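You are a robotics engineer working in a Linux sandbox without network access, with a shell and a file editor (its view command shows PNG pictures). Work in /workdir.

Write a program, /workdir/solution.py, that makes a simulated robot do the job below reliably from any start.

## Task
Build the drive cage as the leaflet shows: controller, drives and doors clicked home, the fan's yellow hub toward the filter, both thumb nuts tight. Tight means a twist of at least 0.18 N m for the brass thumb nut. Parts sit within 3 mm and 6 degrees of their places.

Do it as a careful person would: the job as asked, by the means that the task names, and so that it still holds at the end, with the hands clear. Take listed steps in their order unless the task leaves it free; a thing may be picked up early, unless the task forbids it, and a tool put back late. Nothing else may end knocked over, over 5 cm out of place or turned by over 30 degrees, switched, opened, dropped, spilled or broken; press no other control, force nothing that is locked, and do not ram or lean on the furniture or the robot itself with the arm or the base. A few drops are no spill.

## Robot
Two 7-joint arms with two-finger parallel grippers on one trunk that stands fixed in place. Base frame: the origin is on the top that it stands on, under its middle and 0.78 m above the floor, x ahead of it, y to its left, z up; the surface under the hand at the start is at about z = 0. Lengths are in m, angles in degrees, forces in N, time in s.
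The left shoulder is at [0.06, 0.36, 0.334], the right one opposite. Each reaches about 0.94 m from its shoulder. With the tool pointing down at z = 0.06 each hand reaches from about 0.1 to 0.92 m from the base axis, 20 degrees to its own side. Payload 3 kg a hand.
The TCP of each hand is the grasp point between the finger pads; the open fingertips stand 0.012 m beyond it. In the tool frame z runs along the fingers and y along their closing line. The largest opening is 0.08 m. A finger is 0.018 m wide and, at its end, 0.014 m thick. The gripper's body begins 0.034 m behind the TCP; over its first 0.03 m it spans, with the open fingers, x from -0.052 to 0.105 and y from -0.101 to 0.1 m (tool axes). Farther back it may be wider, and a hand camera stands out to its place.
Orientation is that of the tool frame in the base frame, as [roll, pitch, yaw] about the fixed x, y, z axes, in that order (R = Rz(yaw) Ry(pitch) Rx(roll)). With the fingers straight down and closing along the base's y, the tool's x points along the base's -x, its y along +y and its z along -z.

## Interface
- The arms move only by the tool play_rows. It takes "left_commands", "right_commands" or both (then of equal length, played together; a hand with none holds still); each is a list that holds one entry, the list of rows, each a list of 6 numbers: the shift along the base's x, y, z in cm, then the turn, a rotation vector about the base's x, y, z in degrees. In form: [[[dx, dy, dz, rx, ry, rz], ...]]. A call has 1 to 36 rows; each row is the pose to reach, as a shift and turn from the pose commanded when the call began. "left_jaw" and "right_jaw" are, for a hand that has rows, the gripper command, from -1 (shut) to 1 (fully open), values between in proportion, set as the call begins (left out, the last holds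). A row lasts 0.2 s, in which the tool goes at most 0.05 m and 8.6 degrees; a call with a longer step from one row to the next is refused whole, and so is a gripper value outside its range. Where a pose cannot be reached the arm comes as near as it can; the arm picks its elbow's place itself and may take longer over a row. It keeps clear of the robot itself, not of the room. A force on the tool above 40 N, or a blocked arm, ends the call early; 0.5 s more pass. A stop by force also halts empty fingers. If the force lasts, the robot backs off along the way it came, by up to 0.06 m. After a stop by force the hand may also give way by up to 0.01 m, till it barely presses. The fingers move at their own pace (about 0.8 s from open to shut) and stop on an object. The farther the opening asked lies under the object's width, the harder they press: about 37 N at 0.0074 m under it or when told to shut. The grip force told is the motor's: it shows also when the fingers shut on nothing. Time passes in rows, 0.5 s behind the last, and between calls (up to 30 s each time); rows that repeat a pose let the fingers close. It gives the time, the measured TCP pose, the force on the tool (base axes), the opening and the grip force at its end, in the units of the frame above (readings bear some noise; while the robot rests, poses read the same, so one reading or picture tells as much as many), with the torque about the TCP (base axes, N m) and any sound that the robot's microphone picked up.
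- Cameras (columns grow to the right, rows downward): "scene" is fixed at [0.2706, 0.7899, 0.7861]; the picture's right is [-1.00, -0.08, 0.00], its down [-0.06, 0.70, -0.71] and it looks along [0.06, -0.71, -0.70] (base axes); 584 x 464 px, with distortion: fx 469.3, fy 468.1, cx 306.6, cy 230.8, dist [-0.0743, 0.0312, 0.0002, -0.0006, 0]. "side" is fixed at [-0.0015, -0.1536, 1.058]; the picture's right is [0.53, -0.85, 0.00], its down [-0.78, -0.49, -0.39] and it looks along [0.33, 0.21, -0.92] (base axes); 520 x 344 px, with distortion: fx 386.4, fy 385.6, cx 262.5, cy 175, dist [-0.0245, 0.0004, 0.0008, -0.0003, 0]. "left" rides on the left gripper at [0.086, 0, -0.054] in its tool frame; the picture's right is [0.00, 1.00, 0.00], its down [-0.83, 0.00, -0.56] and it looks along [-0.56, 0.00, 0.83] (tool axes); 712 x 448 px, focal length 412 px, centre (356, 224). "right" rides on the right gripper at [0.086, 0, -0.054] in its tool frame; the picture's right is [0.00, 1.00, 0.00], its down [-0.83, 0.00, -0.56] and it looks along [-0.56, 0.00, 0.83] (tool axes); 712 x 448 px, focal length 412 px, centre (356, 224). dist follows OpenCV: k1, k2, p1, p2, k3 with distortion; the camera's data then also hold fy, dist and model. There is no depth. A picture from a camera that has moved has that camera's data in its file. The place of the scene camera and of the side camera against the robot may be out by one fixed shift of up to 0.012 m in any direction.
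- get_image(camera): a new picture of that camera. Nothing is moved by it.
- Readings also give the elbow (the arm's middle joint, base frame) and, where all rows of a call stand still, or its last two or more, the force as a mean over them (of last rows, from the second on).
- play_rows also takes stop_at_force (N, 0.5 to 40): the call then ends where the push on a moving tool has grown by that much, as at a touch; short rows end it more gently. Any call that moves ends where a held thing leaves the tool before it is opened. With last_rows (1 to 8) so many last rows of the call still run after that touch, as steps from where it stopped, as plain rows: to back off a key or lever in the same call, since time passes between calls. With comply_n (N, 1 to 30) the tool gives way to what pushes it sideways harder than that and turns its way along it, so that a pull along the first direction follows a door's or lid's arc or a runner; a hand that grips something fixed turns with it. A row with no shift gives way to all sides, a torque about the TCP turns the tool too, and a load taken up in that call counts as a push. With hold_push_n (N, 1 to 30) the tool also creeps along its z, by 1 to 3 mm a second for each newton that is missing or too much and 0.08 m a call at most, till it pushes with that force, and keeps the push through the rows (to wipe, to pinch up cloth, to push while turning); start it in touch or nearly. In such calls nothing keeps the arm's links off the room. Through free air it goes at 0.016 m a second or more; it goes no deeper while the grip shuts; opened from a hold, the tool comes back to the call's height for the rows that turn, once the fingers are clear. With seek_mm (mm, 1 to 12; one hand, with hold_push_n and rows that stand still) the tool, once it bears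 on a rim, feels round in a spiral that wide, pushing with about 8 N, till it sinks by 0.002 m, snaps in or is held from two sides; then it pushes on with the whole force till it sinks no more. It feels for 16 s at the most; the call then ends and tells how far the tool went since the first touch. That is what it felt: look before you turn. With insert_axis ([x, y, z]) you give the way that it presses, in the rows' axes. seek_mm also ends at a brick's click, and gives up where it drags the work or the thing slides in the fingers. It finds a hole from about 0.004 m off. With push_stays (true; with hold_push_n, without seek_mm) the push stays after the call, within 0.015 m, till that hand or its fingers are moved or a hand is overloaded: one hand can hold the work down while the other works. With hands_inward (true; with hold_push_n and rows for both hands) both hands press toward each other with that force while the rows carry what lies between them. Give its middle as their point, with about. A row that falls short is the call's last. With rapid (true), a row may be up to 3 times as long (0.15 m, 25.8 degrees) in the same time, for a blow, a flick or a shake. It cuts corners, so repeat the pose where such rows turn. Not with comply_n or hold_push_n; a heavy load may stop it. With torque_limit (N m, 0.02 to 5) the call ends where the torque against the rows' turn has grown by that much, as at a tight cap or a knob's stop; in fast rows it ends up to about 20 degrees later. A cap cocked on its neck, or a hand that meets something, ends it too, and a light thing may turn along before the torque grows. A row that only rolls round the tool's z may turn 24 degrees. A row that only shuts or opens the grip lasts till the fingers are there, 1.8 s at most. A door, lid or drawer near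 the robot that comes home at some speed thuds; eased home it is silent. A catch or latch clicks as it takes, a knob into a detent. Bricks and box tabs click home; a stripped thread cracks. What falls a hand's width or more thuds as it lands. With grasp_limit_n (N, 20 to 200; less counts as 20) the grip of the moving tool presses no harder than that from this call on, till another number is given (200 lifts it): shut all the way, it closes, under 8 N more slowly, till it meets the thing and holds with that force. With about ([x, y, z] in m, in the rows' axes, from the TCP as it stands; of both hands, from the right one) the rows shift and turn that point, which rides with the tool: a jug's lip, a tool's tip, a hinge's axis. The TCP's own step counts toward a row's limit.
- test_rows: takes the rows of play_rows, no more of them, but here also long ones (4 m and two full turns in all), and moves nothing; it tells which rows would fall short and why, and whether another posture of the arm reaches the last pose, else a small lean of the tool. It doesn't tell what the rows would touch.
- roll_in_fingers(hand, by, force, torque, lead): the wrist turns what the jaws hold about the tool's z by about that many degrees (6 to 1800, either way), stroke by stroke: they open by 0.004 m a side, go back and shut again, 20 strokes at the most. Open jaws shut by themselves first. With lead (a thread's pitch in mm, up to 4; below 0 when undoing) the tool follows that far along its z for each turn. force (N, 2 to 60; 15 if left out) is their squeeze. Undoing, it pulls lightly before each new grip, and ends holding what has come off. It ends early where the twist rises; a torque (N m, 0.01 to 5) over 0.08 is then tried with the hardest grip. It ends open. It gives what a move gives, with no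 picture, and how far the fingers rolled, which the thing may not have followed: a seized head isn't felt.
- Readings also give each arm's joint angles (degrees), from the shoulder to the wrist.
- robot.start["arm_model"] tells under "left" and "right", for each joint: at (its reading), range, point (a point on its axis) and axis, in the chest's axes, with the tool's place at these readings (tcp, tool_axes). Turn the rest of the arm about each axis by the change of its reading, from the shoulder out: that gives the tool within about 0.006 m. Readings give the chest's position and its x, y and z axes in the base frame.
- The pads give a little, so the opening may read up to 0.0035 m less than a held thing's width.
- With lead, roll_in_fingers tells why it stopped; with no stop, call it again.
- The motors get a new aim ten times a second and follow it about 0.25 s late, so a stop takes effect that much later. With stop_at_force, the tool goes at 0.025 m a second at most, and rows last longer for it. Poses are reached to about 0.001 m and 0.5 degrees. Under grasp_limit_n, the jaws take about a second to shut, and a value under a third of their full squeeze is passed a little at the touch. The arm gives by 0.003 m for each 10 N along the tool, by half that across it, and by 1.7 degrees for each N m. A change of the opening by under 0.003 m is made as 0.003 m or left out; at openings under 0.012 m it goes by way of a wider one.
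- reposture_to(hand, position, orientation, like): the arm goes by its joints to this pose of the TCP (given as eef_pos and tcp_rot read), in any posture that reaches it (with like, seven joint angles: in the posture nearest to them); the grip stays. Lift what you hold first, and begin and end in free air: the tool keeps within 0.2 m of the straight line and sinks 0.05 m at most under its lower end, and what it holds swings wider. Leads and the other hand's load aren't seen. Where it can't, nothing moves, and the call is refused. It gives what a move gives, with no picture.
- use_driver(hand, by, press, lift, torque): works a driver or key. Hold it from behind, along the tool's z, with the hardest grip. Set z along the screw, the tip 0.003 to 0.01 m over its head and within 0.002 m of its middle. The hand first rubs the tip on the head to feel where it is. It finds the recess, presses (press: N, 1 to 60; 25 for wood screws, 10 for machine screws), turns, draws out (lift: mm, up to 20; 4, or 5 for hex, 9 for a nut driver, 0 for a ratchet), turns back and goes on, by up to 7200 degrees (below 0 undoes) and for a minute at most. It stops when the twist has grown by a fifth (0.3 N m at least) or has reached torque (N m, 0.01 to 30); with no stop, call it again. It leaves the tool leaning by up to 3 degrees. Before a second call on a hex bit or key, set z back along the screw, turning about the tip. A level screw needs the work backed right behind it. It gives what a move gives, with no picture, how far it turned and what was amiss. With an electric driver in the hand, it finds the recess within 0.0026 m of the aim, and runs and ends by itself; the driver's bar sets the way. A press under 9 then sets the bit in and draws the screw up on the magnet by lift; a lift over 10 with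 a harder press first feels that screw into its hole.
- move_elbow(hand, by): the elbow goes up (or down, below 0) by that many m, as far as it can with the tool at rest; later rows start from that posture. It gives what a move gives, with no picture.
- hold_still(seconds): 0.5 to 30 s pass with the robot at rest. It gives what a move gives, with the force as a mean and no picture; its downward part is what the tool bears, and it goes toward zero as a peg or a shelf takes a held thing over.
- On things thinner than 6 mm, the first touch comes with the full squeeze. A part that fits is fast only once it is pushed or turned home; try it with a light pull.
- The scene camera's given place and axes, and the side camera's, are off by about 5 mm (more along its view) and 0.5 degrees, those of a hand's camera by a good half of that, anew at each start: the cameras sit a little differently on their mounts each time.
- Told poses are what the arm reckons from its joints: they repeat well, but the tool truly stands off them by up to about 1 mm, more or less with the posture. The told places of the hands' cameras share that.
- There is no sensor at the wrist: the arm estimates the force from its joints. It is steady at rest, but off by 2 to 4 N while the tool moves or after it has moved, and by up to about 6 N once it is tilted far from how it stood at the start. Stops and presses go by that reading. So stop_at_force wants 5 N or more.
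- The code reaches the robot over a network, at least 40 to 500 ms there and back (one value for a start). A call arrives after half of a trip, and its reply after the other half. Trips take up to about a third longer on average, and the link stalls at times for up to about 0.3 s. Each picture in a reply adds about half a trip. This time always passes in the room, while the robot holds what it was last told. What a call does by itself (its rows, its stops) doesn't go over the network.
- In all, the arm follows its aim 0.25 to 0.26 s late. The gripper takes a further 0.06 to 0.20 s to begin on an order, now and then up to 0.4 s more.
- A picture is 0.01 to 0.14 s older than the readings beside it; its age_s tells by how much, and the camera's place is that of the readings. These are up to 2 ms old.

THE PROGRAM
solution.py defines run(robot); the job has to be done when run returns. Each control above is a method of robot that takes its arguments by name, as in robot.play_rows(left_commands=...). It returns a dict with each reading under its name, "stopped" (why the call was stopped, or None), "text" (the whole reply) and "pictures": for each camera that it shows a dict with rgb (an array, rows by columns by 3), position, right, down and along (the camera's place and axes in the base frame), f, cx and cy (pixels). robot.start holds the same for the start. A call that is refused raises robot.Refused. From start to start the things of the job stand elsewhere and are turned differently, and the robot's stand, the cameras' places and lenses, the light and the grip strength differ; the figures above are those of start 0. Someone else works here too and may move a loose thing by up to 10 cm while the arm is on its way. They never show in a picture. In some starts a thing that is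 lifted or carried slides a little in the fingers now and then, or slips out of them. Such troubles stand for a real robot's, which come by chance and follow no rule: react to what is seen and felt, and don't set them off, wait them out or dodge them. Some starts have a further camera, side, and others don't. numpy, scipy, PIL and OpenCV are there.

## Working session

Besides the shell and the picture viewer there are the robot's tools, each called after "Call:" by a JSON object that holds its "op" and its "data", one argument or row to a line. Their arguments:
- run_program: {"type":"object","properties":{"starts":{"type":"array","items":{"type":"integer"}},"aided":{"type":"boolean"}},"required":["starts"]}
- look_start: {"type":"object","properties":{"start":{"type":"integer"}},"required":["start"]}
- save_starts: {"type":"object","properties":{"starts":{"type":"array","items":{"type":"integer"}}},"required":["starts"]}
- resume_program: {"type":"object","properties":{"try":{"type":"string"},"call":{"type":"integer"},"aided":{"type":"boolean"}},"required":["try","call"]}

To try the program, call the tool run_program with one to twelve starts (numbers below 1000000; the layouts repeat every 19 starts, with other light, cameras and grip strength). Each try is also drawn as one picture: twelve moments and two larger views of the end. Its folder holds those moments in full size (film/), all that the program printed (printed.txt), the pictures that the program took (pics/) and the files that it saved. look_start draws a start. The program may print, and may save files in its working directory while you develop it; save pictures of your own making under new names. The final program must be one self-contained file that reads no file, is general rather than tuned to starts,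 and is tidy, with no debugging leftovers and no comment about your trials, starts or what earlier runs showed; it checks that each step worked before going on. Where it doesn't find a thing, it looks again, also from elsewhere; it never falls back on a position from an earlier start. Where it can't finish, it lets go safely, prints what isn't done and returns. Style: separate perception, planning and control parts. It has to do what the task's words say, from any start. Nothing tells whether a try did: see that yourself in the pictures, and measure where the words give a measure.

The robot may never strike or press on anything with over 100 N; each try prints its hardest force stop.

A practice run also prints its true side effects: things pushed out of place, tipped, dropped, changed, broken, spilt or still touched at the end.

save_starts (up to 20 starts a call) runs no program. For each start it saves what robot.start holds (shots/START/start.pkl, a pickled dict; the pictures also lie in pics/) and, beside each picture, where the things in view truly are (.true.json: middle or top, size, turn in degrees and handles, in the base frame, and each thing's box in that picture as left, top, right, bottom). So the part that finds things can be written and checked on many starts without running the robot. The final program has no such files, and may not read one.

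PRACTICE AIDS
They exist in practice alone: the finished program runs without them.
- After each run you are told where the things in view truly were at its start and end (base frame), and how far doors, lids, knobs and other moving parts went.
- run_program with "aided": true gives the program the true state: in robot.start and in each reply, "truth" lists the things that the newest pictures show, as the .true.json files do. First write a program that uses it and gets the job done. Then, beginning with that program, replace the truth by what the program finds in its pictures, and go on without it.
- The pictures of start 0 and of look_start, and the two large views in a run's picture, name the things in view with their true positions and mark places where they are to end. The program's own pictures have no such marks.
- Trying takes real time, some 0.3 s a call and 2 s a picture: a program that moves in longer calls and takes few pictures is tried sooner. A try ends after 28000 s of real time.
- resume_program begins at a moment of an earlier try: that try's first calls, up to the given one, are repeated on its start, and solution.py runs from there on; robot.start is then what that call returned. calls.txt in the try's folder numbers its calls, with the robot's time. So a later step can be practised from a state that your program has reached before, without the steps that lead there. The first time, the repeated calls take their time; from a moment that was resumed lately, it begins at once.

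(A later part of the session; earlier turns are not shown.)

```bash
cd /workdir; cat src/i_planner.py
```

```text
# --- Ways for the arms.

CRUISE = 0.19  # nothing but the leaflet is higher than this
HOVER = 0.008  # a part is lined up this far over its mouth
LIFT = 0.025  # a part that is picked up is raised this far with care
FINGERTIP = 0.0122
NUT_OPENING, NUT_HOLD = 0.036, 0.0105  # the fingers around a nut on its stud, and the TCP over its middle
NUT_START = 0.005  # a nut meets the thread a little more than this over its seat
PRESS_POINTS = {"controller": (-3.2, 0, 55), "drive": (0, 0, 50), "fan": (0, 0, 35), "filter": (0, -16, 64.2),
                "door": (0, -11, 14.4), "bar": (0, 0, 4)}
AIMS = ("ready", "upright", "elsewhere")  # why a part is set down: to go in next, to turn it, or only to free it
ROUTE_MARGIN, LINK_MARGIN, HAND_MARGIN, ARMS_MARGIN = 0.015, 0.005, 0.0008, 0.015
MOST_LEAN = 52  # degrees from straight down
DRAG = 0.045  # how far a part that no hand can take is dragged at a time
PATIENCE = 10.0  # seconds of computing after which a search for ways makes do with what it has
BODY_MARGIN = 0.032  # the robot may stop a wrist that comes this near to its mast or to the other arm's base
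PARKING_SPOTS = ((0.4, 0.42, 0.42), (0.3, 0.42, 0.55), (0.25, 0.42, 0.7), (0.25, 0.3, 0.7), (0.3, 0.58, 0.62))


def trace(start, *goals, step=0.012, turn_step=6.0):
    """Poses in even steps along straight lines through the goals."""
    poses = []
    for goal in goals:
        distance, angle = gap_between(start, goal)
        count = int(max(1, np.ceil(distance / step), np.ceil(angle / turn_step)))
        poses += blend(start, goal, np.arange(1, count + 1) / count)
        start = goal
    return poses


def joint_trace(a, b):
    """Postures in even steps from one to another."""
    return a + np.linspace(0, 1, 2 + int(np.abs(b - a).max() / 4))[:, None] * (b - a)


def raised(pose, gear, height=CRUISE):
    """The pose straight above, at which all of the gear is at least at that height."""
    return shift(z=max(0.0, height - gear.at(pose).bottom())) @ pose


def spread_out(postures, apart):
    """Those postures that differ by so many degrees from all before them."""
    kept = np.ones(len(postures), bool)
    for index, posture in enumerate(postures):
        if kept[index]:
            kept[index + 1:] &= np.abs(postures[index + 1:] - posture).max(1) > apart
    return postures[kept]


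def patiently(options, seconds=PATIENCE):
    """Yields options until so much time has been spent on them."""
    end = time.process_time() + seconds
    return itertools.takewhile(lambda _: time.process_time() < end, options)


def lean_of(tool):
    return 180 - tilt_of(tool)


def resting(kind, pose):
    """The pose in which a part is turned the same way, and touches the table under the origin."""
    turned = frame((0, 0, 0), pose[:3, :3])
    return shift(z=-carry(turned, SHAPES[kind].corners)[:, 2].min()) @ turned


class Way:
    """A stretch of tool poses. The arm comes to the first one through free air with `gear` (its hand and load),
    and goes on in straight lines; `checks` are pairs of boxes (hand, room) that must stay apart there."""

    def __init__(self, arm, poses, gear, checks=()):
        self.arm, self.poses, self.gear, self.checks = arm, poses, gear, checks
        self.postures, self.cost, self.effort = None, np.inf, np.inf  # the effort leaves out the journey to it


class Planner:
    def __init__(self, scene, arms):
        self.scene, self.arms = scene, arms
        self.stows = {arm: self.find_stows(arm) for arm in arms}

    def room(self, without=()):
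        return sum((arm.body.base for arm in self.arms), self.scene.boxes(without))

    def partner(self, arm):
        return next(other for other in self.arms if other is not arm)

    @staticmethod
    def sweep(arm, postures, gear):
        """The room that an arm and its gear take in some postures, without the shoulder."""
        return arm.body.boxes(postures, slice(1, None)) + gear.at(arm.linkage.state(postures)[0])

    def whole_sweep(self, arm, postures, gear):
        return self.sweep(arm, postures, gear) + arm.body.boxes(postures, slice(1))

    def find_stows(self, arm):
        """Postures in which an arm can wait, the easiest first, each with the room that it takes."""
        postures = [spread_out(arm.linkage.postures(shift(x, y * arm.side, z) @ DOWN), 18) for x, y, z in PARKING_SPOTS]
        costs = np.concatenate([arm.linkage.strain(q) + 0.12 * rank for rank, q in enumerate(postures)])
        return [(q, self.sweep(arm, q, hand_boxes(0.08)), arm.body.boxes(q, slice(1)))
                for q in np.vstack(postures)[np.argsort(costs)][:np.sum(costs < 1.6)] if abs(q[0]) < 100]

    def free_stows(self, arm, avoid, room):
        """Yields the rank and posture of each stow that stays clear of both rooms."""
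        for rank, (posture, limb, shoulder) in enumerate(self.stows[arm]):
            if avoid.clears(shoulder) and avoid.clears(limb) and limb.clears(room, 0.02):
                yield rank, posture

    def hindrance(self, way, postures, room):
        """What it costs to get the other arm out of a way; infinite where that can't be done."""
        needed = self.whole_sweep(way.arm, postures, way.gear).grown(ARMS_MARGIN / MM + 4)
        return next((0.3 * (rank > 0) for rank, _ in self.free_stows(self.partner(way.arm), needed, room)), np.inf)

    def paths(self, way, starts):
        return way.arm.linkage.follow(starts, trace(way.poses[0], *way.poses[1:], step=0.04, turn_step=10))

    def solve(self, way, room, avoid=None):
        """Chooses the postures for a way. Returns it, or None where there are none. The other arm is taken to
        stand aside, unless the room that it keeps is given as `avoid`."""
        arm, linkage, room = way.arm, way.arm.linkage, room + (avoid or NO_BOXES)
        headroom = way.gear.at(way.poses[0]).clearance(room, far=ROUTE_MARGIN + 0.003)
        if headroom < 0.007 or not all(hand.clears(around, HAND_MARGIN) for hand, around in way.checks):
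            return None
        paths = self.paths(way, spread_out(linkage.postures(way.poses[0]), 8))
        journeys = np.abs(paths[:, 0] - arm.q).max(1) / 300
        costs = (linkage.strain(paths.reshape(-1, 7)).reshape(paths.shape[:2]).max(1) + journeys
                 + 30 * (ROUTE_MARGIN + 0.003 - headroom))
        for batch in np.split(np.argsort(costs), [2, 12]):
            batch = batch[costs[batch] < min(way.cost, 4.0)]
            gaps = arm.body.gaps(paths[batch], room, ROUTE_MARGIN + 0.003)
            for index, gap in zip(batch, gaps):
                cost = costs[index] + 30 * (ROUTE_MARGIN + 0.003 - gap[0])
                if gap.min() > LINK_MARGIN and gap[0] > 0.007 and cost < way.cost:
                    wrist = arm.body.boxes(paths[index], slice(3, None))
                    cost += 60 * (BODY_MARGIN - wrist.clearance(self.partner(arm).body.base + MAST, BODY_MARGIN))
                    cost += 0.0 if avoid else self.hindrance(way, paths[index], room)
                    if cost < way.cost:
                        way.postures, way.cost, way.effort = paths[index], cost, cost - journeys[index]
        return way if way.postures is not None else None

    def shortcut(self, way, room):
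        """The postures of a short straight move to the start of a way, where that does as well as a route."""
        arm = way.arm
        distance, angle = gap_between(arm.aim, way.poses[0])
        if distance > 0.2 or angle > 45:
            return None
        paths = self.paths(Way(arm, [arm.aim] + way.poses, way.gear), arm.q)
        onward = paths[:, -len(way.postures):].reshape(-1, 7)
        margin = min(ROUTE_MARGIN, arm.gear().at([arm.aim, way.poses[0]]).clearance(room) - MM)
        if (not len(paths) or arm.linkage.strain(onward).max() > way.cost + 0.3
                or arm.body.gaps(paths, room, 0.01).min() < LINK_MARGIN
                or not arm.gear().at(trace(arm.aim, way.poses[0])).clears(room, margin)):
            return None
        return paths[0]

    # Routes through free air: straight lines in the joints.

    def passable(self, arm, a, b, gear, room, margin):
        postures = joint_trace(a, b)
        points = arm.linkage.state(postures)[0][:, :3, 3]
        line = unit(points[-1] - points[0])
        along = np.clip((points - points[0]) @ line, 0, np.linalg.norm(points[-1] - points[0]))
        return (np.linalg.norm(points - points[0] - np.outer(along, line), axis=1).max() < 0.17
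                and points[:, 2].min() > points[[0, -1], 2].min() - 0.035
                and self.sweep(arm, postures, gear).clears(room, margin))

    def stopovers(self, arm, goal, gear, room, count):
        """Free postures that a route to the goal may pass through: above both ends, and around the line between."""
        lifted = [q for end in (arm.q, goal) for tool in arm.linkage.state(end)[0] for path in arm.linkage.follow(
            end, [shift(z=z) @ tool for z in (0.04, 0.08, 0.12, 0.16)]) for q in path[2::2]]
        random = np.random.default_rng(count)
        shares = random.uniform(-0.1, 1.1, (6 * count, 1))
        spread = np.array([18, 18, 14, 18, 14, 18, 20]) * np.linspace(0.4, 1.0 + count / 60, len(shares))[:, None]
        postures = arm.q + shares * (goal - arm.q) + spread * random.normal(size=spread.shape)
        tools, most = arm.linkage.state(postures)[0], max(1.6, *arm.linkage.strain(np.array([arm.q, goal])))
        postures = postures[(arm.linkage.leeway(postures) > 8) & (tools[:, 2, 2] < -0.4) & (tools[:, 2, 3] > CRUISE)
                            & (arm.linkage.strain(postures) < most)]
        postures = [*lifted, *(stow[0] for stow in self.stows[arm][:3]), *postures]
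        return list(itertools.islice((q for q in postures if self.sweep(arm, q, gear).clears(room, 0.02)), count))

    def route(self, arm, goal, gear, room, banned=()):
        """The postures by which the arm gets to a goal posture, or None. It doesn't begin with a banned one."""
        margin = min(ROUTE_MARGIN, self.sweep(arm, np.array([arm.q, goal]), gear).clearance(room) - 0.002)
        if margin < -0.012:
            return None
        if not banned and self.passable(arm, arm.q, goal, gear, room, margin):
            return [goal]
        for count in (40, 120):
            stops = [arm.q, goal] + self.stopovers(arm, goal, gear, room, count)
            queue, reached = [(0.0, 0.0, [0])], set()
            while queue:
                _, cost, path = heapq.heappop(queue)
                a, b = stops[path[-2:][0]], stops[path[-1]]
                if (path[-1] in reached or len(path) == 2 and any(np.abs(b - q).max() < 1 for q in banned)
                        or len(path) > 1 and not self.passable(arm, a, b, gear, room, margin)):
                    continue
                if path[-1] == 1:
                    return [stops[i] for i in path[1:]]
                reached.add(path[-1])
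                for index in set(range(len(stops))) - reached:
                    total = cost + 30 + np.abs(stops[index] - b).max()
                    onward = np.abs(goal - stops[index]).max() + 30 * (index != 1)
                    heapq.heappush(queue, (total + 1.3 * onward, total, path + [index]))
        return None

    # Ways to look, to stand aside, to pick and to place.

    def viewings(self, arm, target, views, blinds=NO_BOXES, avoid=None):
        """Yields the ways to those views (distance, heading, pitch from straight down) that can be taken."""
        room = self.room([self.partner(arm).load])
        for distance, yaw, pitch in views:
            optic = np.degrees(np.arccos(arm.mount[2, 2]))
            tool = turn("z", yaw) @ turn("y", optic - pitch) @ DOWN
            camera = tool @ arm.mount
            tool[:3, 3] = target - distance * camera[:3, 2] - camera[:3, 3]
            ray = Boxes.spanning((pm(1), pm(1), (20, distance / MM - 60))).at(tool @ arm.mount)
            if ray.clears(blinds):
                way = self.solve(Way(arm, [tool], arm.gear()), room, avoid)
                if way and way.cost < 2.0:
                    yield way

    def observings(self, way, place):
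        """Yields ways for the other hand to see a part that comes along a way into its place, by its face."""
        other, cage = self.partner(way.arm), self.scene.cage
        target = carry(cage.pose, [*place.pose[:2, 3], RIM * MM + 0.03])
        yaw = -other.side * abs(heading(cage.pose))
        views = [(d, yaw + more, pitch) for pitch, more, d in grid((55, 45), (0, 20, -20, 45, -45), (0.33, 0.4))]
        avoid = (self.sweep(way.arm, way.postures, way.gear) + way.arm.boxes()).grown(12)
        return self.viewings(other, target, views, PALM.at(way.poses[1]), avoid)

    def parkings(self, arm, avoid):
        """Yields ways to postures that leave the room `avoid` free."""
        for _, posture in self.free_stows(arm, avoid, self.room([arm.load])):
            way = Way(arm, list(arm.linkage.state(posture)[0]), arm.gear())
            way.postures, way.cost = posture[None], -np.inf
            yield way

    def picking(self, arm, thing, grasp):
        """The way to a grasp from where the hand's camera sees it, and up again: aslant where something hangs over
        the hand, and outward close to the arm's own base."""
        tool, hand = thing.pose @ grasp.hold, hand_boxes(grasp.opening)
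        room, others, gear = self.room(), self.room([thing]), HULLS[thing.kind].at(inverse(grasp.hold)) + hand
        back, outward = -tool[:3, 2], (tool[:3, 3] - arm.linkage.shoulder)[:2]
        lifted, top = shift(z=LIFT) @ tool, raised(tool, gear)
        aslant = shift(*back[:2] * min(0.15, (top - lifted)[2, 3] / back[2])) @ top
        if (not hand.at(trace(lifted, top)).clears(others, 2 * MM)
                and gear.at(trace(lifted, aslant)).clears(others, 2 * MM)):
            top = aslant
        options = [(away, top, hand) for away in (back * max(0.11, 0.2 - tool[2, 3]), back * 0.11,
                                                  unit(back + UP) * 0.12, UP * 0.12)]
        if np.linalg.norm(outward) < 0.28:
            options += [(back * far, shift(*unit(outward) * 0.13) @ top, gear) for far in (0.11, 0.07)]
        for away, end, rising in options:
            entry = shift(*away) @ tool
            checks = [(hand.at(trace(entry, tool)), room), (hand.at(lifted) + rising.at(trace(lifted, end)), others)]
            if way := self.solve(Way(arm, [entry, tool, lifted, end], hand, checks), room):
                return way
        return None

    def lowest_rise(self, arm, grasp, place, seated):
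        """How far over its seat a part still is where the hand can take it no lower; None if that is too high."""
        rises = np.arange(place.drop, (NUT_START if place.kind == "nut" else 0) - 1e-6, -MM)
        hands = hand_boxes(grasp.released()).at([shift(z=z) @ seated @ grasp.hold for z in rises])
        free = hands.clearances(self.room([arm.load]), far=0.004).reshape(len(rises), -1).min(1)
        count = np.cumprod(free > 1.5 * HAND_MARGIN).sum()
< truncated lines 266-289 >
...t) + gap_between(way.arm.aim, way.poses[0])[1] / 100)

    def pressing(self, thing, rise, last):
        """The way of shut fingertips onto a part that stands over its seat: above it, touching it, and home."""
        hand, point, ways = hand_boxes(0.0), np.array(PRESS_POINTS[thing.kind]) * MM + FINGERTIP * UP, []
        for arm, yaw in grid(self.arms, (90, -90, 0, 180)):
            home = thing.pose @ shift(*point) @ turn("z", yaw) @ DOWN
            touch = shift(z=max(rise, 0.0)) @ home
            checks = [(hand.at(shift(z=-2 * MM) @ home), self.room([thing]))]
            ways.append(Way(arm, [raised(touch, hand), touch, home], hand_boxes(arm.gap), checks))
        return self.handiest(ways, last)

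    def screwing(self, nut, rise, last):
        """The way of open fingers down around a nut on its stud, with room for the wrist to roll."""
        hand, ways = hand_boxes(NUT_OPENING), []
        for arm, yaw in grid(self.arms, range(0, 360, 45)):
            tool = shift(*nut.pose[:3, 3]) @ shift(z=max(rise, 0.0) + NUT_HOLD) @ turn("z", yaw) @ DOWN
            ways.append(Way(arm, [raised(tool, hand), tool], hand + ROLLING))
        return self.handiest(ways, last)

    def lowerings(self, arm, thing):
        """Yields ways straight down onto free spots of the table, for a part whose hold isn't known."""
        room, others, size = self.room([thing]), self.neighbours(thing), thing.shape.radius / MM
        gear = hand_boxes(arm.gap) + Boxes.spanning((pm(size), pm(size), (0, 2 * size)))
        for spots in np.split(self.free_spots(arm, thing), [4, 10]):
            for lean, spot, yaw in grid(both_ways(25), spots, both_ways(45, 90, 135) + (180,)):
                tool = shift(*spot) @ turn("z", yaw) @ turn("y", lean) @ DOWN
                tool = shift(z=2 * MM - hand_boxes(0.08).at(tool).bottom()) @ tool
                down = trace(shift(z=0.2) @ tool, tool)
                checks = [(hand_boxes(0.08).at(down), room), (arm.gear().grown(10).at(down), others)]
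                if way := self.solve(Way(arm, [raised(tool, gear, 0.05), tool], arm.gear(), checks), room):
                    yield way

    def grasp_options(self, thing, arms, grasps=None, margin=1.3 * HAND_MARGIN):
        """Triples of a cost, an arm and a grasp that leaves the hand clear of everything, the likeliest first."""
        grasps = grasps_of(thing.kind) if grasps is None else grasps
        grasps, best = [grasp for grasp in grasps if lean_of(thing.pose @ grasp.hold) < MOST_LEAN], {}
        for grasp, gap in zip(grasps, hand_room(grasps, thing.pose, self.room([thing]))):
            cost = grasp.cost + (lean_of(thing.pose @ grasp.hold) / 50) ** 2 + max(0.0, 0.002 - gap) * 100
            if gap > margin and cost < best.get(grasp.family, (np.inf,))[0]:
                best[grasp.family] = cost, grasp
        options = [(cost + max(0.0, -thing.pose[1, 3] * arm.side) * 3 + self.distrust(thing, arm, grasp), arm, grasp)
                   for cost, grasp in best.values() for arm in arms]
        return sorted(options, key=lambda option: option[0])

    @staticmethod
    def distrust(thing, arm, grasp):
        """What counts against a grasp from the failed tries of the same one, and of any from the same direction."""
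        return sum(0.6 * (tried.family == grasp.family) + 0.6 * (tried.hold[:3, 2] @ grasp.hold[:3, 2] > 0.985)
                   for other, tried in thing.tries if other is arm)

    def grasp_again(self, arm, thing, grasp, planned):
        """The grasp of the same family for a part that was seen anew; None if the part is far from where it was
        planned for, or if none fits."""
        if thing.kind == "nut":
            thing.pose = thing.pose @ turn("z", heading(inverse(thing.pose) @ planned))
        distance, angle = gap_between(planned, thing.pose)
        if distance > 0.015 or angle > 12:
            return None
        family = [g for g in (rough_grasps(thing, grasp.family) if grasp.rough else grasps_of(thing.kind))
                  if g.family == grasp.family and gap_between(thing.pose @ g.hold, planned @ grasp.hold)[1] < 15]
        options = self.grasp_options(thing, [arm], family) or self.grasp_options(thing, [arm], family, HAND_MARGIN / 2)
        return options[0][2] if options else None

    def fetching(self, thing, place, arms, last=None, enough=0.0):
        """The best arm, grasp and way to pick a part so that it can go straight into its place."""
        best = (np.inf, None)
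        for cost, arm, grasp in self.grasp_options(thing, arms):
            cost += 0.0 if arm is last else 0.3
            if cost + 0.5 < best[0]:
                placing = self.placing(arm, thing.kind, grasp, place)
                way = placing and self.picking(arm, thing, grasp)
                if way and cost + way.cost + placing.cost < best[0]:
                    best = cost + way.cost + placing.cost, (thing, grasp, way)
                    if best[0] < enough:
                        break
        return best

    def next_pick(self, things, place, last):
        """The part, grasp and way to pick next: for the place if one will do, else to set it down in a better way.
        None if no hand can take any of the things."""
        plan = min((self.fetching(thing, place, self.arms, last) for thing in things), key=lambda option: option[0])[1]
        if plan:
            return plan
        for limit, aim in grid((1.6, np.inf), AIMS):
            rough, options = aim == "elsewhere" or place.kind == "nut", []
            for thing in things:
                if not (thing.set_down and aim == "elsewhere" and limit < np.inf):
                    grasps = rough_grasps(thing) if rough else None
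                    options += [(*option, thing) for option in self.grasp_options(thing, self.arms, grasps)]
            for _, thing, grasp, way in patiently(self.easiest_first(options, aim), 2 * PATIENCE):
                if way.effort < limit and self.setting_down(way.arm, thing, grasp, place, aim):
                    return thing, grasp, way
        return None

    def easiest_first(self, options, aim):
        """Yields the options (cost, arm, grasp, thing) that serve an aim with their ways, by their total cost."""
        solved = []
        for cost, arm, grasp, thing in patiently(sorted(options, key=lambda option: option[0]), 2 * PATIENCE):
            while solved and solved[0][0] < cost + 0.8:
                yield solved.pop(0)
            way = self.stances_for(thing, grasp, aim) and self.picking(arm, thing, grasp)
            if way:
                solved = sorted(solved + [(cost + way.cost, thing, grasp, way)], key=lambda option: option[0])
        yield from solved

    @staticmethod
    def stances_for(thing, grasp, aim):
        """The poses at the table's origin in which a grasp can set a part down for an aim, the most upright first.
        A nut is turned about the fingers' line as far as it will go, and then tips onto its rim or its hub."""
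        tilt, anyhow = tilt_of(thing.pose), aim == "elsewhere"
        if thing.kind == "nut" and grasp.rough:
            limit = {"ready": 62, "upright": min(105, tilt - 30), "elsewhere": 181}[aim]
            poses = [resting("nut", turn("y", lean) @ DOWN @ inverse(grasp.hold)) for lean in range(-50, 51, 2)]
            poses = sorted((p for p in poses if tilt_of(p) < limit and (not anyhow or stays("nut", p))), key=tilt_of)
        else:
            limit = {"ready": 45 if thing.kind == "door" else 95, "upright": tilt - 10, "elsewhere": tilt + 10}[aim]
            poses = [s.pose for s in sorted(STANCES[thing.kind], key=lambda s: s.tilt) if s.steady and s.tilt < limit]
            if anyhow and tilt > 20:
                poses.append(resting(thing.kind, thing.pose))
        hand, fall = hand_boxes(grasp.released()), 15 * MM if anyhow and thing.kind not in ("door", "nut") else 2 * MM
        poses = (p for p in poses if lean_of(p @ grasp.hold) < MOST_LEAN and hand.at(p @ grasp.hold).bottom() > -fall)
        return list(itertools.islice(poses, 1 if thing.kind == "nut" else None))

    def neighbours(self, thing):
        """The room of all else that stands on the table."""
        fixed = sum((arm.body.base for arm in self.arms), MAST + Boxes.dots(self.scene.clutter))
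        return sum((other.boxes() for other in self.scene.things if other is not thing), fixed)

    def free_spots(self, arm, thing):
        """Points on the table with room around them: those that have the most and lie well for the arm first."""
        (near, far), (right, left) = self.scene.extent
        xs, ys = np.arange(max(near, 0.15), far - 0.08, 0.03), np.arange(right + 0.08, left - 0.08, 0.03)
        points = np.array(grid(xs, ys))
        probes = Boxes.spanning((pm(1), pm(1), (2, 100))).at([shift(x, y) for x, y in points])
        gaps, spots = probes.clearances(self.neighbours(thing), far=0.12), []
        costs = (np.linalg.norm(points - [0.48, 0.25 * arm.side], axis=1) - 3 * gaps
                 + 0.5 * np.linalg.norm(points - thing.pose[:2, 3], axis=1) + 0.3 * (gaps < thing.shape.radius + 0.015))
        for index in np.argsort(costs):
            apart = all(np.linalg.norm(points[index] - spot) > 0.07 for spot in spots)
            if apart and gaps[index] > thing.shape.radius / 2 + 0.02:
                spots.append(points[index])
        return np.reshape(spots, (-1, 2))

    def setting_down(self, arm, thing, grasp, place, aim):
        """A pose on the table that serves an aim, and the way to set the part down in it; None if there is none."""
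        room, others, hand = self.room([thing]), self.neighbours(thing), hand_boxes(grasp.released())
        gear, now = hand + HULLS[thing.kind].at(inverse(grasp.hold)), thing.pose @ grasp.hold
        best, tolerated, end = (np.inf, None), 2.2, time.process_time() + PATIENCE
        for stance, spot in grid(self.stances_for(thing, grasp, aim), self.free_spots(arm, thing)[:12]):
            poses = [shift(*spot) @ turn("z", yaw) @ stance for yaw in range(0, 360, 30)]
            for pose in sorted(poses, key=lambda p: gap_between(p @ grasp.hold, now)[1]):
                tool = shift(z=max(0.8 * MM, MM - hand.at(pose @ grasp.hold).bottom())) @ pose @ grasp.hold
                entry, away = raised(tool, gear, 0.1), tool @ shift(z=-0.11)
                checks = [(hand.at(trace(entry, tool, away)), room), (HULLS[thing.kind].grown(12).at(pose), others)]
                way = time.process_time() < end and self.solve(Way(arm, [entry, tool, away], gear, checks), room)
                if way and way.effort < 1.3 and way.cost + 0.9 < best[0]:
                    effort = self.effort_from(thing, pose, place, aim) if stays(thing.kind, pose) else 1.0
                    cost = way.cost + (min(effort, 2.5) if aim == "elsewhere" else effort) + sum(
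                        np.all(np.array(gap_between(pose, former)) < (0.05, 45)) for former in thing.set_down)
                    best = (cost, (pose, way)) if cost < best[0] else best
            if best[0] < tolerated:
                break
            tolerated += 0.4 * (best[1] is not None)
        return best[1]

    def effort_from(self, thing, pose, place, aim):
        """How hard it is to pick a part up from a pose: for its place, or else to turn it more upright."""
        now, thing.pose = thing.pose, pose
        try:
            plan = self.fetching(thing, place, self.arms, enough=3.0)[1]
            if plan:
                hands = hand_boxes(plan[1].opening).at([shift(z=0.01) @ tool for tool in plan[2].poses])
                return plan[2].effort + 150 * (0.008 - hands.clearance(self.room([thing]), far=0.008))
            if aim == "ready":
                return np.inf
            options = [(*option, thing) for option in self.grasp_options(thing, self.arms)]
            return next((0.5 + way.effort for *_, way in self.easiest_first(options, "upright")), np.inf)
        finally:
            thing.pose = now

    def drag_shifts(self, thing):
        """Shifts over the table that run a part into nothing, those that leave the most room around it first."""
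        others, hull, (low, high) = self.neighbours(thing), thing.boxes(), np.transpose(self.scene.extent)
        now, down, shifts = min(hull.clearance(others), 0.0), shift(z=MM - hull.bottom()), []
        for yaw in range(0, 360, 20):
            step = shift(*turn("z", yaw)[:3, 0] * DRAG)
            end = carry(step @ thing.pose, thing.shape.centre)[:2]
            on_table = np.all((end > low + 0.08) & (end < high - 0.08))
            if on_table and hull.at(trace(np.eye(4), step)).clears(others, now - MM):
                gap = hull.at(down @ step).clearance(others, far=0.1)
                shifts.append((gap + 0.05 * min(np.linalg.norm(end), 0.45), step))
        return [step for _, step in sorted(shifts, key=lambda option: -option[0])]

    @staticmethod
    def touches(thing):
        """Poses in which shut fingertips bear on top of a part; upright ones near its middle first."""
        skin, middle, points = carry(thing.pose, skin_of(thing.kind)), carry(thing.pose, thing.shape.centre), []
        for point in middle[:2] + np.array(grid(*[both_ways(0.012, 0.024, 0.036, 0.048, 0.07)] * 2)):
            around = [skin[np.linalg.norm(skin[:, :2] - point - offset, axis=1) < 0.004, 2].max(initial=-1.0)
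                      for offset in grid(*[pm(0.005)] * 2)]
            if min(around) > 0 and np.ptp(around) < 0.005:
                points.append([*point, np.mean(around)])
        leans = (*both_ways(21, 27), 45)
        tools = [turn("z", yaw) @ turn("y", lean) @ DOWN for yaw, lean in grid(range(0, 360, 15), leans)]
        tips = [finger_boxes(0.0).at(tool).corners().reshape(-1, 3) for tool in tools]
        tools = [shift(*-tip[tip[:, 2] < tip[:, 2].min() + MM].mean(0)) @ tool for tool, tip in zip(tools, tips)]
        touches = sorted((shift(*point) @ tool for point, tool in grid(points, tools)),
                         key=lambda touch: 15 * np.linalg.norm(touch[:2, 3] - middle[:2]) + lean_of(touch) / 50)
        return np.reshape(touches, (-1, 4, 4))

    def dragging(self, thing):
        """The way of shut fingertips onto a part and along with it into more room: above it, on it, and moved."""
        hand, room = hand_boxes(0.0), self.room([thing])

        def gaps(poses):
            return hand.at(poses).clearances(room, far=0.005).reshape(len(poses), len(hand)).min(1)

        touches = self.touches(thing)
        touches = touches[gaps(touches) > 3 * MM]
        for step in patiently(self.drag_shifts(thing)[:8], 3 * PATIENCE):
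            for touch in touches[gaps(step @ touches) > 3 * MM][:30]:
                poses = [raised(touch, hand), touch, step @ touch, raised(step @ touch, hand)]
                checks = [(hand.at(trace(*poses)), room)]
                if way := self.handiest([Way(arm, poses, hand, checks) for arm in self.arms], None):
                    return way
        return None
```

```bash
cd /workdir; wc -l dev/sim.py dev/sim_more.py; cat dev/par.sh; sed -n 1,200p dev/sim_more.py
```

```text
  187 dev/sim.py
   16 dev/sim_more.py
  203 total
#!/bin/bash
# par.sh case...: the harness on two cores
export OMP_NUM_THREADS=1
printf '%s\n' "$@" | xargs -P 2 -n 1 timeout ${TO:-500} python3 /workdir/dev/sim.py
def _fallen(self,kind,pictures,guess,known=None):
    c=[b for b in W.bodies if b.kind==kind and b.place is None and np.linalg.norm(b.pose[:3,3]-guess[:3,3])<.08 and any(W.visible(b,p) for p in pictures)
       and not any(t is not known and t.kind==kind and np.linalg.norm(t.pose[:3,3]-b.pose[:3,3])<.01 for t in self.scene.things)]
    return Thing(kind,c[0].pose.copy(),.9) if c else None
Vision.find_fallen=_fallen; Vision.strays=lambda s,p,without=():p; Vision.faces_right_way=lambda s,t,p,surely=True:True
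def stray_spot(*a): return None
_rows=Fake.play_rows
def _play(s,hold_push_n=None,insert_axis=None,**k):
    if hold_push_n:
        h=[h for h in HANDS if h+'_commands' in k][0]; a=s.arms[h]; b=min([b for b in s.bodies if b.kind in TRUE_NAMES],key=lambda b:np.linalg.norm(carry(b.pose,skin_of(b.kind))-a.tool[:3,3],axis=1).min())
        b.pose=shift(*np.array(k[h+'_commands'][0][-1][:2])/100)@b.pose; s.note('drag',b.kind)
    elif k.get('stop_at_force') and any(a.gap<.001 and not a.load and a.tool[2,3]<.07 and h+'_commands' in k and len(k[h+'_commands'][0])==11 for h,a in s.arms.items()):
        h=[h for h in HANDS if h+'_commands' in k][0]; k[h+'_commands']=[k[h+'_commands'][0][:6]]; _rows(s,**k)
        return s.reply("the force on the tool changed by as much as was asked; the commanded pose now lies on the row's line")
    return _rows(s,**k)
Fake.play_rows=_play
```

```bash
cd /workdir; cat dev/sim.py; cat dev/mkstates.py; ls dev/states
```

```text
"""offline kinematic harness: sim.py LAYOUT[:SEED] ... ; env SLIP, MOVE, FROM, V"""
exec(open('/workdir/dev/lib.py').read())
import types
SLIP=float(os.environ.get('SLIP',0)); MOVE=float(os.environ.get('MOVE',0))
class Body:
    def __init__(s,kind,pose): s.kind,s.pose,s.place,s.rise,s.shape,s.tight=kind,pose.copy(),None,0,SHAPES[kind],False
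    def boxes(s): return HULLS[s.kind].at(s.pose)
class Fake:
    class Refused(Exception): pass
    def __init__(s,start,state,seed):
        s.start=start; s.t=state['t']; s.rng=np.random.default_rng(seed); s.arms={h:Arm(h,start) for h in HANDS}; s.notes=[]
        for a,d in zip(s.arms.values(),state['arms']): a.q,a.gap=np.array(d['q']),d['gap']; a.aim=a.tool=d['tool']; s.step(a,a.tool) if setattr(a,'load',None) is None else 0; a.fall=None
        s.bodies=[Body(k,p) for k,p,*_ in state['things']]; s.cage=s.bodies[0]; s.extent=state['extent']; s.calls=0; s.drops=0; s.picks=0
        cy=s.cage.pose[1,3]; s.table=((-.05,.80),(cy-.605,cy+.48))
    def note(s,*a): s.notes.append(' '.join(map(fmt,a))); log('  ##',*a)
    def reply(s,stopped=None,text='',heard=None):
        r=dict(stopped=stopped,text=text+'t: ',t=s.t); s.calls+=1
        if heard: r['heard']=heard
        for h,a in s.arms.items():
            r.update({h+'_joint angles':a.q,h+'_finger_gap':a.gap,h+'_force':np.zeros(3),h+'_eef_pos':a.tool[:3,3],h+'_tcp_rot':Rotation.from_matrix(a.tool[:3,:3]).as_euler('xyz',degrees=True)})
        return r
    def setq(s,a,q):
        a.q=q; a.tool=a.linkage.state(q)[0][0]
        if a.load: a.load.pose=a.tool@inverse(a.hold)
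    def check(s,a,what):
        o=[x for x in s.arms.values() if x is not a][0]
        hand=(PALM.grown(-3)+finger_boxes(a.gap)).at(a.tool); links=a.body.boxes(a.q,slice(1,None)).grown(-8); load=a.load.boxes() if a.load else NO_BOXES
        things=[(b.kind,b.boxes()) for b in s.bodies if b is not a.load]+[('mast',MAST),('bases',a.body.base+o.body.base),('other',o.body.boxes(o.q).grown(-8)+(PALM+finger_boxes(o.gap)).at(o.tool)),
            ('table',Boxes.spanning((pm(2000),pm(2000),(-200,-1)))),('wall',Boxes.spanning((pm(2000),(s.table[1][0]/MM-600,s.table[1][0]/MM-150),pm(2000))))]
        allb=sum((b for _,b in things),NO_BOXES)
        for name,mine in (('hand',hand),('links',links),('load',load)):
            if mine.clearance(allb)<-1.2*MM:
                for k,b in things:
                    c=mine.clearance(b)
                    if c<-1.2*MM and not(name=='load' and (k=='cage' and a.load.pose[2,3]>.06 and tilt_of(a.load.pose)<5 or k.endswith('rest') and tilt_of(a.load.pose)<5)) and (name,k) not in s.seen and not(name=='hand' and a.gap<.001 and k in PRESS_POINTS and what=='rows'):
                        s.seen.add((name,k)); s.note('COLLISION',what,a.hand,name,k,c/MM,a.tool)
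    def land(s,b,spread,tumble):
        R=b.pose[:3,:3]; st=[x for x in STANCES[b.kind] if x.steady]
        if tumble: st=[x for x in st if x.tilt>0 or b.kind in('bar','nut')]; stance=st[s.rng.integers(len(st))]; yaw=s.rng.uniform(0,360)
        else: stance=max(STANCES[b.kind],key=lambda x:(b.pose@inverse(x.pose))[2,2]); yaw=heading(b.pose@inverse(stance.pose))
        if b.kind=='nut' and not tumble and 73<tilt_of(b.pose)<111:
            b.pose=shift(*b.pose[:2,3],.0128)@turn('z',np.degrees(np.arctan2(b.pose[1,2],b.pose[0,2])))@turn('y',90); return
        room=sum((o.boxes() for o in s.bodies if o is not b),MAST+s.arms['left'].body.base+s.arms['right'].body.base)
        for k in range(400):
            xy=b.pose[:2,3]+s.rng.normal(size=2)*(spread+k*.0005); p=stance.placed(*xy,0,yaw)
            if HULLS[b.kind].at(p).clearance(room)>0 and all(lo+.03<v<hi-.03 for v,(lo,hi) in zip(xy,s.table)): break
        b.pose=p
    def let_go(s,a,fell=False):
        b,a.load,a.fall=a.load,None,None
        for pl in s.job.places:
            for sym in pl.symmetries:
                d=inverse(s.cage.pose@pl.pose@sym)@b.pose
                if pl.kind==b.kind and np.linalg.norm(d[:2,3])<.003 and gap_between(d,np.eye(4))[1]<5 and d[2,3]<pl.entry+.01*fell:
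                    b.place=pl; b.rise=.0062 if b.kind=='nut' else .0011*pl.clicks; b.pose=shift(z=b.rise)@s.cage.pose@pl.pose@sym; return
        low=carry(b.pose,b.shape.corners)[:,2].min()
        if low>.03 and not fell: s.note('LETGO HIGH',b.kind,b.pose)
        s.land(b,.02 if low>.03 else 0,low>.03)
        if fell: s.drops+=1; log('  ## fell',b.kind,b.pose)
    def jaw(s,a,v):
        want=(v+1)*.04
        if a.load and want>a.gap+MM: s.let_go(a)
        if a.load: return
        for b in s.bodies:
            if b.kind=='nut' and b.place and want<.02 and np.linalg.norm(b.pose[:3,3]-a.tool[:3,3])<.015 and abs(a.gap-NUT_OPENING)<.001: a.gap=.0245; return
            if b.kind in TRUE_NAMES and want<a.gap and np.linalg.norm(b.pose[:3,3]-a.tool[:3,3])<.13:
                if want==0 and _near_is(b,a): b.pose=swivelled(b.pose,W.skew,a.tool[:3,3])
                l=carry(inverse(a.tool)@b.pose,skin_of(b.kind)); l=l[(np.abs(l[:,0])<.009)&(l[:,2]>-.0065)&(l[:,2]<.0122)&(np.abs(l[:,1])<a.gap/2+.002)]
                if len(l)>3 and np.ptp(l[:,1])>want:
                    b.pose=shift(*(a.tool[:3,1]*-(l[:,1].max()+l[:,1].min())/2))@b.pose
                    a.gap=np.ptp(l[:,1])-.0008; a.load=b; b.place=None; a.hold=inverse(b.pose)@a.tool; s.picks+=1
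                    a.fall=s.rng.integers(2,7) if s.rng.random()<SLIP else None; a.slide=s.rng.random()<SLIP; return
        a.gap=want
    def meddle(s,a):
        if a.load and a.load.pose[2,3]>.16 and a.slide:
            a.slide=False; a.hold=a.hold@turn('y',s.rng.uniform(-6,6))@shift(s.rng.uniform(-.002,.002),0,-s.rng.uniform(0,.004)); s.setq(a,a.q); log('  ## slid')
        if a.load and a.fall is not None:
            a.fall-=1
            if a.fall<=0 and a.load.pose[2,3]>.05: s.let_go(a,True); a.gap=0.; return True
        if s.rng.random()<MOVE:
            c=[b for b in s.bodies if b.kind in('door','nut') and b.place is None and all(b is not x.load and np.linalg.norm(x.tool[:3,3]-b.pose[:3,3])>.15 for x in s.arms.values())]
            if c: b=c[s.rng.integers(len(c))]; s.land(b,.05,False); log('  ## moved',b.kind,b.pose)
    def step(s,a,goal):
        q=a.q; L=a.linkage
        for _ in range(8):
            (tool,),(points,),(axes,)=L.state(q); e=np.r_[goal[:3,3]-tool[:3,3],cv2.Rodrigues(goal[:3,:3]@tool[:3,:3].T)[0].ravel()]
            if np.linalg.norm(e)<2e-5: break
            J=np.c_[np.cross(axes,tool[:3,3]-points),axes].T; q=np.clip(q+np.clip(np.degrees(J.T@np.linalg.solve(J@J.T+1e-5*np.eye(6),e)),-12,12),L.range[:,0],L.range[:,1])
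        s.setq(a,q)
    def play_rows(s,stop_at_force=None,**k):
        h=[h for h in HANDS if h+'_commands' in k][0]; a=s.arms[h]; rows=k[h+'_commands'][0]; A=a.aim; s.seen=set(); s.t+=.5+.2*len(rows)
        if 'torque_limit' in k:
            b=min([b for b in s.bodies if b.kind=='nut'],key=lambda b:np.linalg.norm(b.pose[:3,3]-a.tool[:3,3])); return s.reply('the torque grew' if b.tight else None)
        if h+'_jaw' in k: s.jaw(a,k[h+'_jaw'])
        for r in rows:
            P=frame(A[:3,3]+np.array(r[:3])/100,cv2.Rodrigues(np.radians(r[3:]))[0]@A[:3,:3]); s.step(a,P); a.aim=P
            stop="the force on the tool changed by as much as was asked; the commanded pose now lies on the row's line"
            if stop_at_force and a.gap<.001 and not a.load:
                for b in s.bodies:
                    if b.place and b.kind!='nut':
                        top=carry(b.pose,np.array(PRESS_POINTS[b.kind])*MM)
                        if np.linalg.norm(top[:2]-a.tool[:2,3])<.004 and a.tool[2,3]-FINGERTIP<top[2]:
                            snap=b.rise>0 and stop_at_force>15
                            if snap: b.pose=shift(z=-b.rise)@b.pose; b.rise=0
                            return s.reply(stop,heard='snap' if snap else None)
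            if stop_at_force and a.load and carry(a.load.pose,a.load.shape.corners)[:,2].min()<-MM and r[2]<0: return s.reply(stop)
            s.check(a,'rows')
        if gap_between(a.aim,a.tool)[0]>.003: s.note('SHORT',h,a.aim,a.q); return s.reply(text='out of reach')
        if s.meddle(a): a.aim=a.tool; return s.reply('the held thing left the tool')
        return s.reply()
    def reposture_to(s,hand,position,orientation,like):
        a=s.arms[hand]; o=[x for x in s.arms.values() if x is not a][0]; q0=a.q; q1=np.array(like); s.seen=set()
        path=q0+np.linspace(0,1,2+int(np.abs(q1-q0).max()/4))[:,None]*(q1-q0)
        if (a.body.boxes(path,slice(1,None))+PALM.at(a.linkage.state(path)[0])).clearance(o.body.boxes(o.q)+PALM.at(o.tool))<0: s.note('refused',hand); raise s.Refused()
        for q in path: s.setq(a,q); s.check(a,'swing')
        a.aim=frame(position,Rotation.from_euler('xyz',orientation,degrees=True).as_matrix()); s.step(a,a.aim); s.t+=.75+np.abs(q1-q0).max()/38
        s.meddle(a); return s.reply()
    def roll_in_fingers(s,hand,by,**k):
        a=s.arms[hand]; s.t+=by/15
        if a.load: s.let_go(a)
        b=min([b for b in s.bodies if b.kind=='nut'],key=lambda b:np.linalg.norm(b.pose[:3,3]-a.tool[:3,3]))
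        d=min(b.rise,min(by,940)/360*MM); b.rise-=d; b.pose=shift(z=-d)@b.pose; s.step(a,shift(z=-d)@a.aim); a.aim=a.tool; a.gap=.032; b.tight=b.rise<1e-6
        return s.reply(text='the twist at the wrist rose to the torque asked for' if b.tight else '')
    def hold_still(s,seconds): return s.reply()
    def visible(s,b,p):
        a=s.arms[p.hand]; cam=p.tool@a.mount; c=carry(b.pose,b.shape.centre); l=carry(inverse(cam),c)
        if l[2]<.02 or abs(l[0]/l[2])>.8 or abs(l[1]/l[2])>.5: return False
        for aim in [c]+list(carry(b.pose,b.shape.corners[::3]))[:6]:
            d=np.linalg.norm(aim-cam[:3,3]); pts=cam[:3,3]+np.linspace(.1,1-.012/d,40)[:,None]*(aim-cam[:3,3])
            room=sum((o.boxes() for o in s.bodies if o is not b and not o.kind.endswith('rest')),p.around)
            if Boxes.dots(pts).clearance(room)>0: return True
        return False
W=None
def _near_is(b,a): return W.target is not None and np.allclose(W.target.pose,b.pose,atol=1e-4)
_again=Planner.grasp_again
def _grasp_again(self,arm,thing,*a):
    W.target=Thing(thing.kind,thing.pose.copy()); g=_again(self,arm,thing,*a); W.skew=g.skew if g else 0; return g
Planner.grasp_again=_grasp_again
def _snap(self,arm):
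    o=self.planner.partner(arm); W.t+=.3; W.pics+=1
    return types.SimpleNamespace(hand=arm.hand,tool=arm.tool,gap=arm.gap,around=MAST+arm.body.base+o.body.base+o.boxes(),balance=lambda g:None)
Motion.snap=_snap
def _near(thing,within): 
    c=[b for b in W.bodies if b.kind==thing.kind and np.linalg.norm(b.pose[:3,3]-thing.pose[:3,3])<within]
    return min(c,key=lambda b:np.linalg.norm(b.pose[:3,3]-thing.pose[:3,3])) if c else None
def _track(self,thing,pictures):
    b=_near(thing,.014)
    if not b or not any(W.visible(b,p) for p in pictures) or b.kind!='nut' and gap_between(b.pose,thing.pose)[1]>20: return False
    thing.pose=b.pose.copy(); return True
def _discover(self,scans,kind,count,region=None):
    out=[]
    for b in W.bodies:
        if len(out)<count and b.kind==kind and b.place is None and not any(t.kind==kind and np.linalg.norm(t.pose[:3,3]-b.pose[:3,3])<.01 for t in self.scene.things) and any(W.visible(b,p) for p in scans):
            out.append(Thing(kind,b.pose.copy())); self.scene.things.append(out[-1])
    return out
def _rise(self,thing,pictures):
    b=[b for b in W.bodies if b.place is thing.place]
    return b[0].rise if b and any(W.visible(b[0],p) for p in pictures) else None
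def _held(thing,tool,sights,anew):
    b=[a.load for a in W.arms.values() if a.load]
    return types.SimpleNamespace(pose=b[0].pose.copy() if b else thing.pose,support=.9*len(b),count=99)
Vision.track,Vision.discover,Vision.rise_in_place,Vision.held_pose=_track,_discover,_rise,staticmethod(_held)
Vision.scans=lambda s,p,without=():p; Vision.sight=Vision.anchored=lambda s,p,without=():p; Vision.faces_right_way=lambda s,t,p:True
if os.path.exists('/workdir/dev/sim_more.py'): exec(open('/workdir/dev/sim_more.py').read())
def log_reply(c,r): DEV['t']=r['t']
def simulate(k,seed=0,prepare=None):
    global W
    start,state=pickle.load(open('/workdir/dev/states/%d.pkl'%k,'rb')); W=Fake(start,state,seed*100+k); W.pics=0; W.target=None; j=W.job=Job(W); dev_restore(j,state,True); j.done=0
    for a in j.arms: a.read(W.reply()); a.aim=a.tool
    DEV.update(job=j,t=W.t,t0=time.time(),log=open('/tmp/sim_%d_%d.log'%(k,seed),'w'))
    for pl in j.places[:int(os.environ.get('FROM',0))]:
        t=[t for t in j.scene.things if t.kind==pl.kind and t.place is None][0]; b=_near(t,.001); t.pose=j.scene.cage.pose@pl.pose; b.pose=t.pose.copy(); t.place=b.place=pl; j.done+=1
    if prepare: prepare(j)
    t0=time.process_time(); out='OK'; troubles=[]
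    global print
    print=lambda *a,**k:(troubles.append(' '.join(map(str,a))) if 'file' not in k else __builtins__.print(*a,**k))
    try: j.build()
    except Trouble as t: out='FAILED at %d: %s'%(j.done,t)
    except Exception: out=traceback.format_exc()[-700:]
    else: j.finish()
    del print
    if out=='OK' and not all(b.place and b.rise<1e-6 for b in W.bodies if b.kind in TRUE_NAMES): out='WRONG'
    import collections
    print('%d:%d'%(k,seed),out,'| cpu %.0f robot %.0f calls %d pics %d picks %d drops %d'%(time.process_time()-t0,W.t,W.calls,W.pics,W.picks,W.drops),dict(collections.Counter(troubles)),flush=True)
    for n in W.notes[:int(os.environ.get('V',4))]: print('     ',n[:170])
    return j
if __name__=='__main__' and sys.argv[0].endswith('sim.py'):
    for a in sys.argv[1:]: simulate(*map(int,a.split(':')))
"""harness states from the newest real run of each layout, as it stood when its first part was picked"""
exec(open('/workdir/dev/lib.py').read())
import re
DEV['log']=open('/dev/null','w'); latest={}
for f in sorted(glob.glob('/workdir/runs/*/log.txt')):
    run=f.split('/')[-2]; text=open(f).read(); m=re.search(r'\[(\d+) \d+\] === fill controller',text)
    if run>'032' and m and 'resumed' not in text[:200]: latest[int(run.split('start')[1])%19]=run,float(m.group(1))
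for k,(run,t) in sorted(latest.items()):
    j=job_at(run,t=t); st=pickle.load(open(folder(run)+'/start.pkl','rb'))
    st['pictures']={h:{a:b for a,b in d.items() if a!='rgb'} for h,d in st['pictures'].items()}
    pickle.dump((st,dev_state()),open('/workdir/dev/states/%d.pkl'%k,'wb')); print(k,run,len(j.scene.parts()),flush=True); _R.clear()
0.pkl
1.pkl
10.pkl
11.pkl
12.pkl
13.pkl
14.pkl
15.pkl
16.pkl
17.pkl
18.pkl
2.pkl
3.pkl
4.pkl
5.pkl
6.pkl
7.pkl
8.pkl
9.pkl
```

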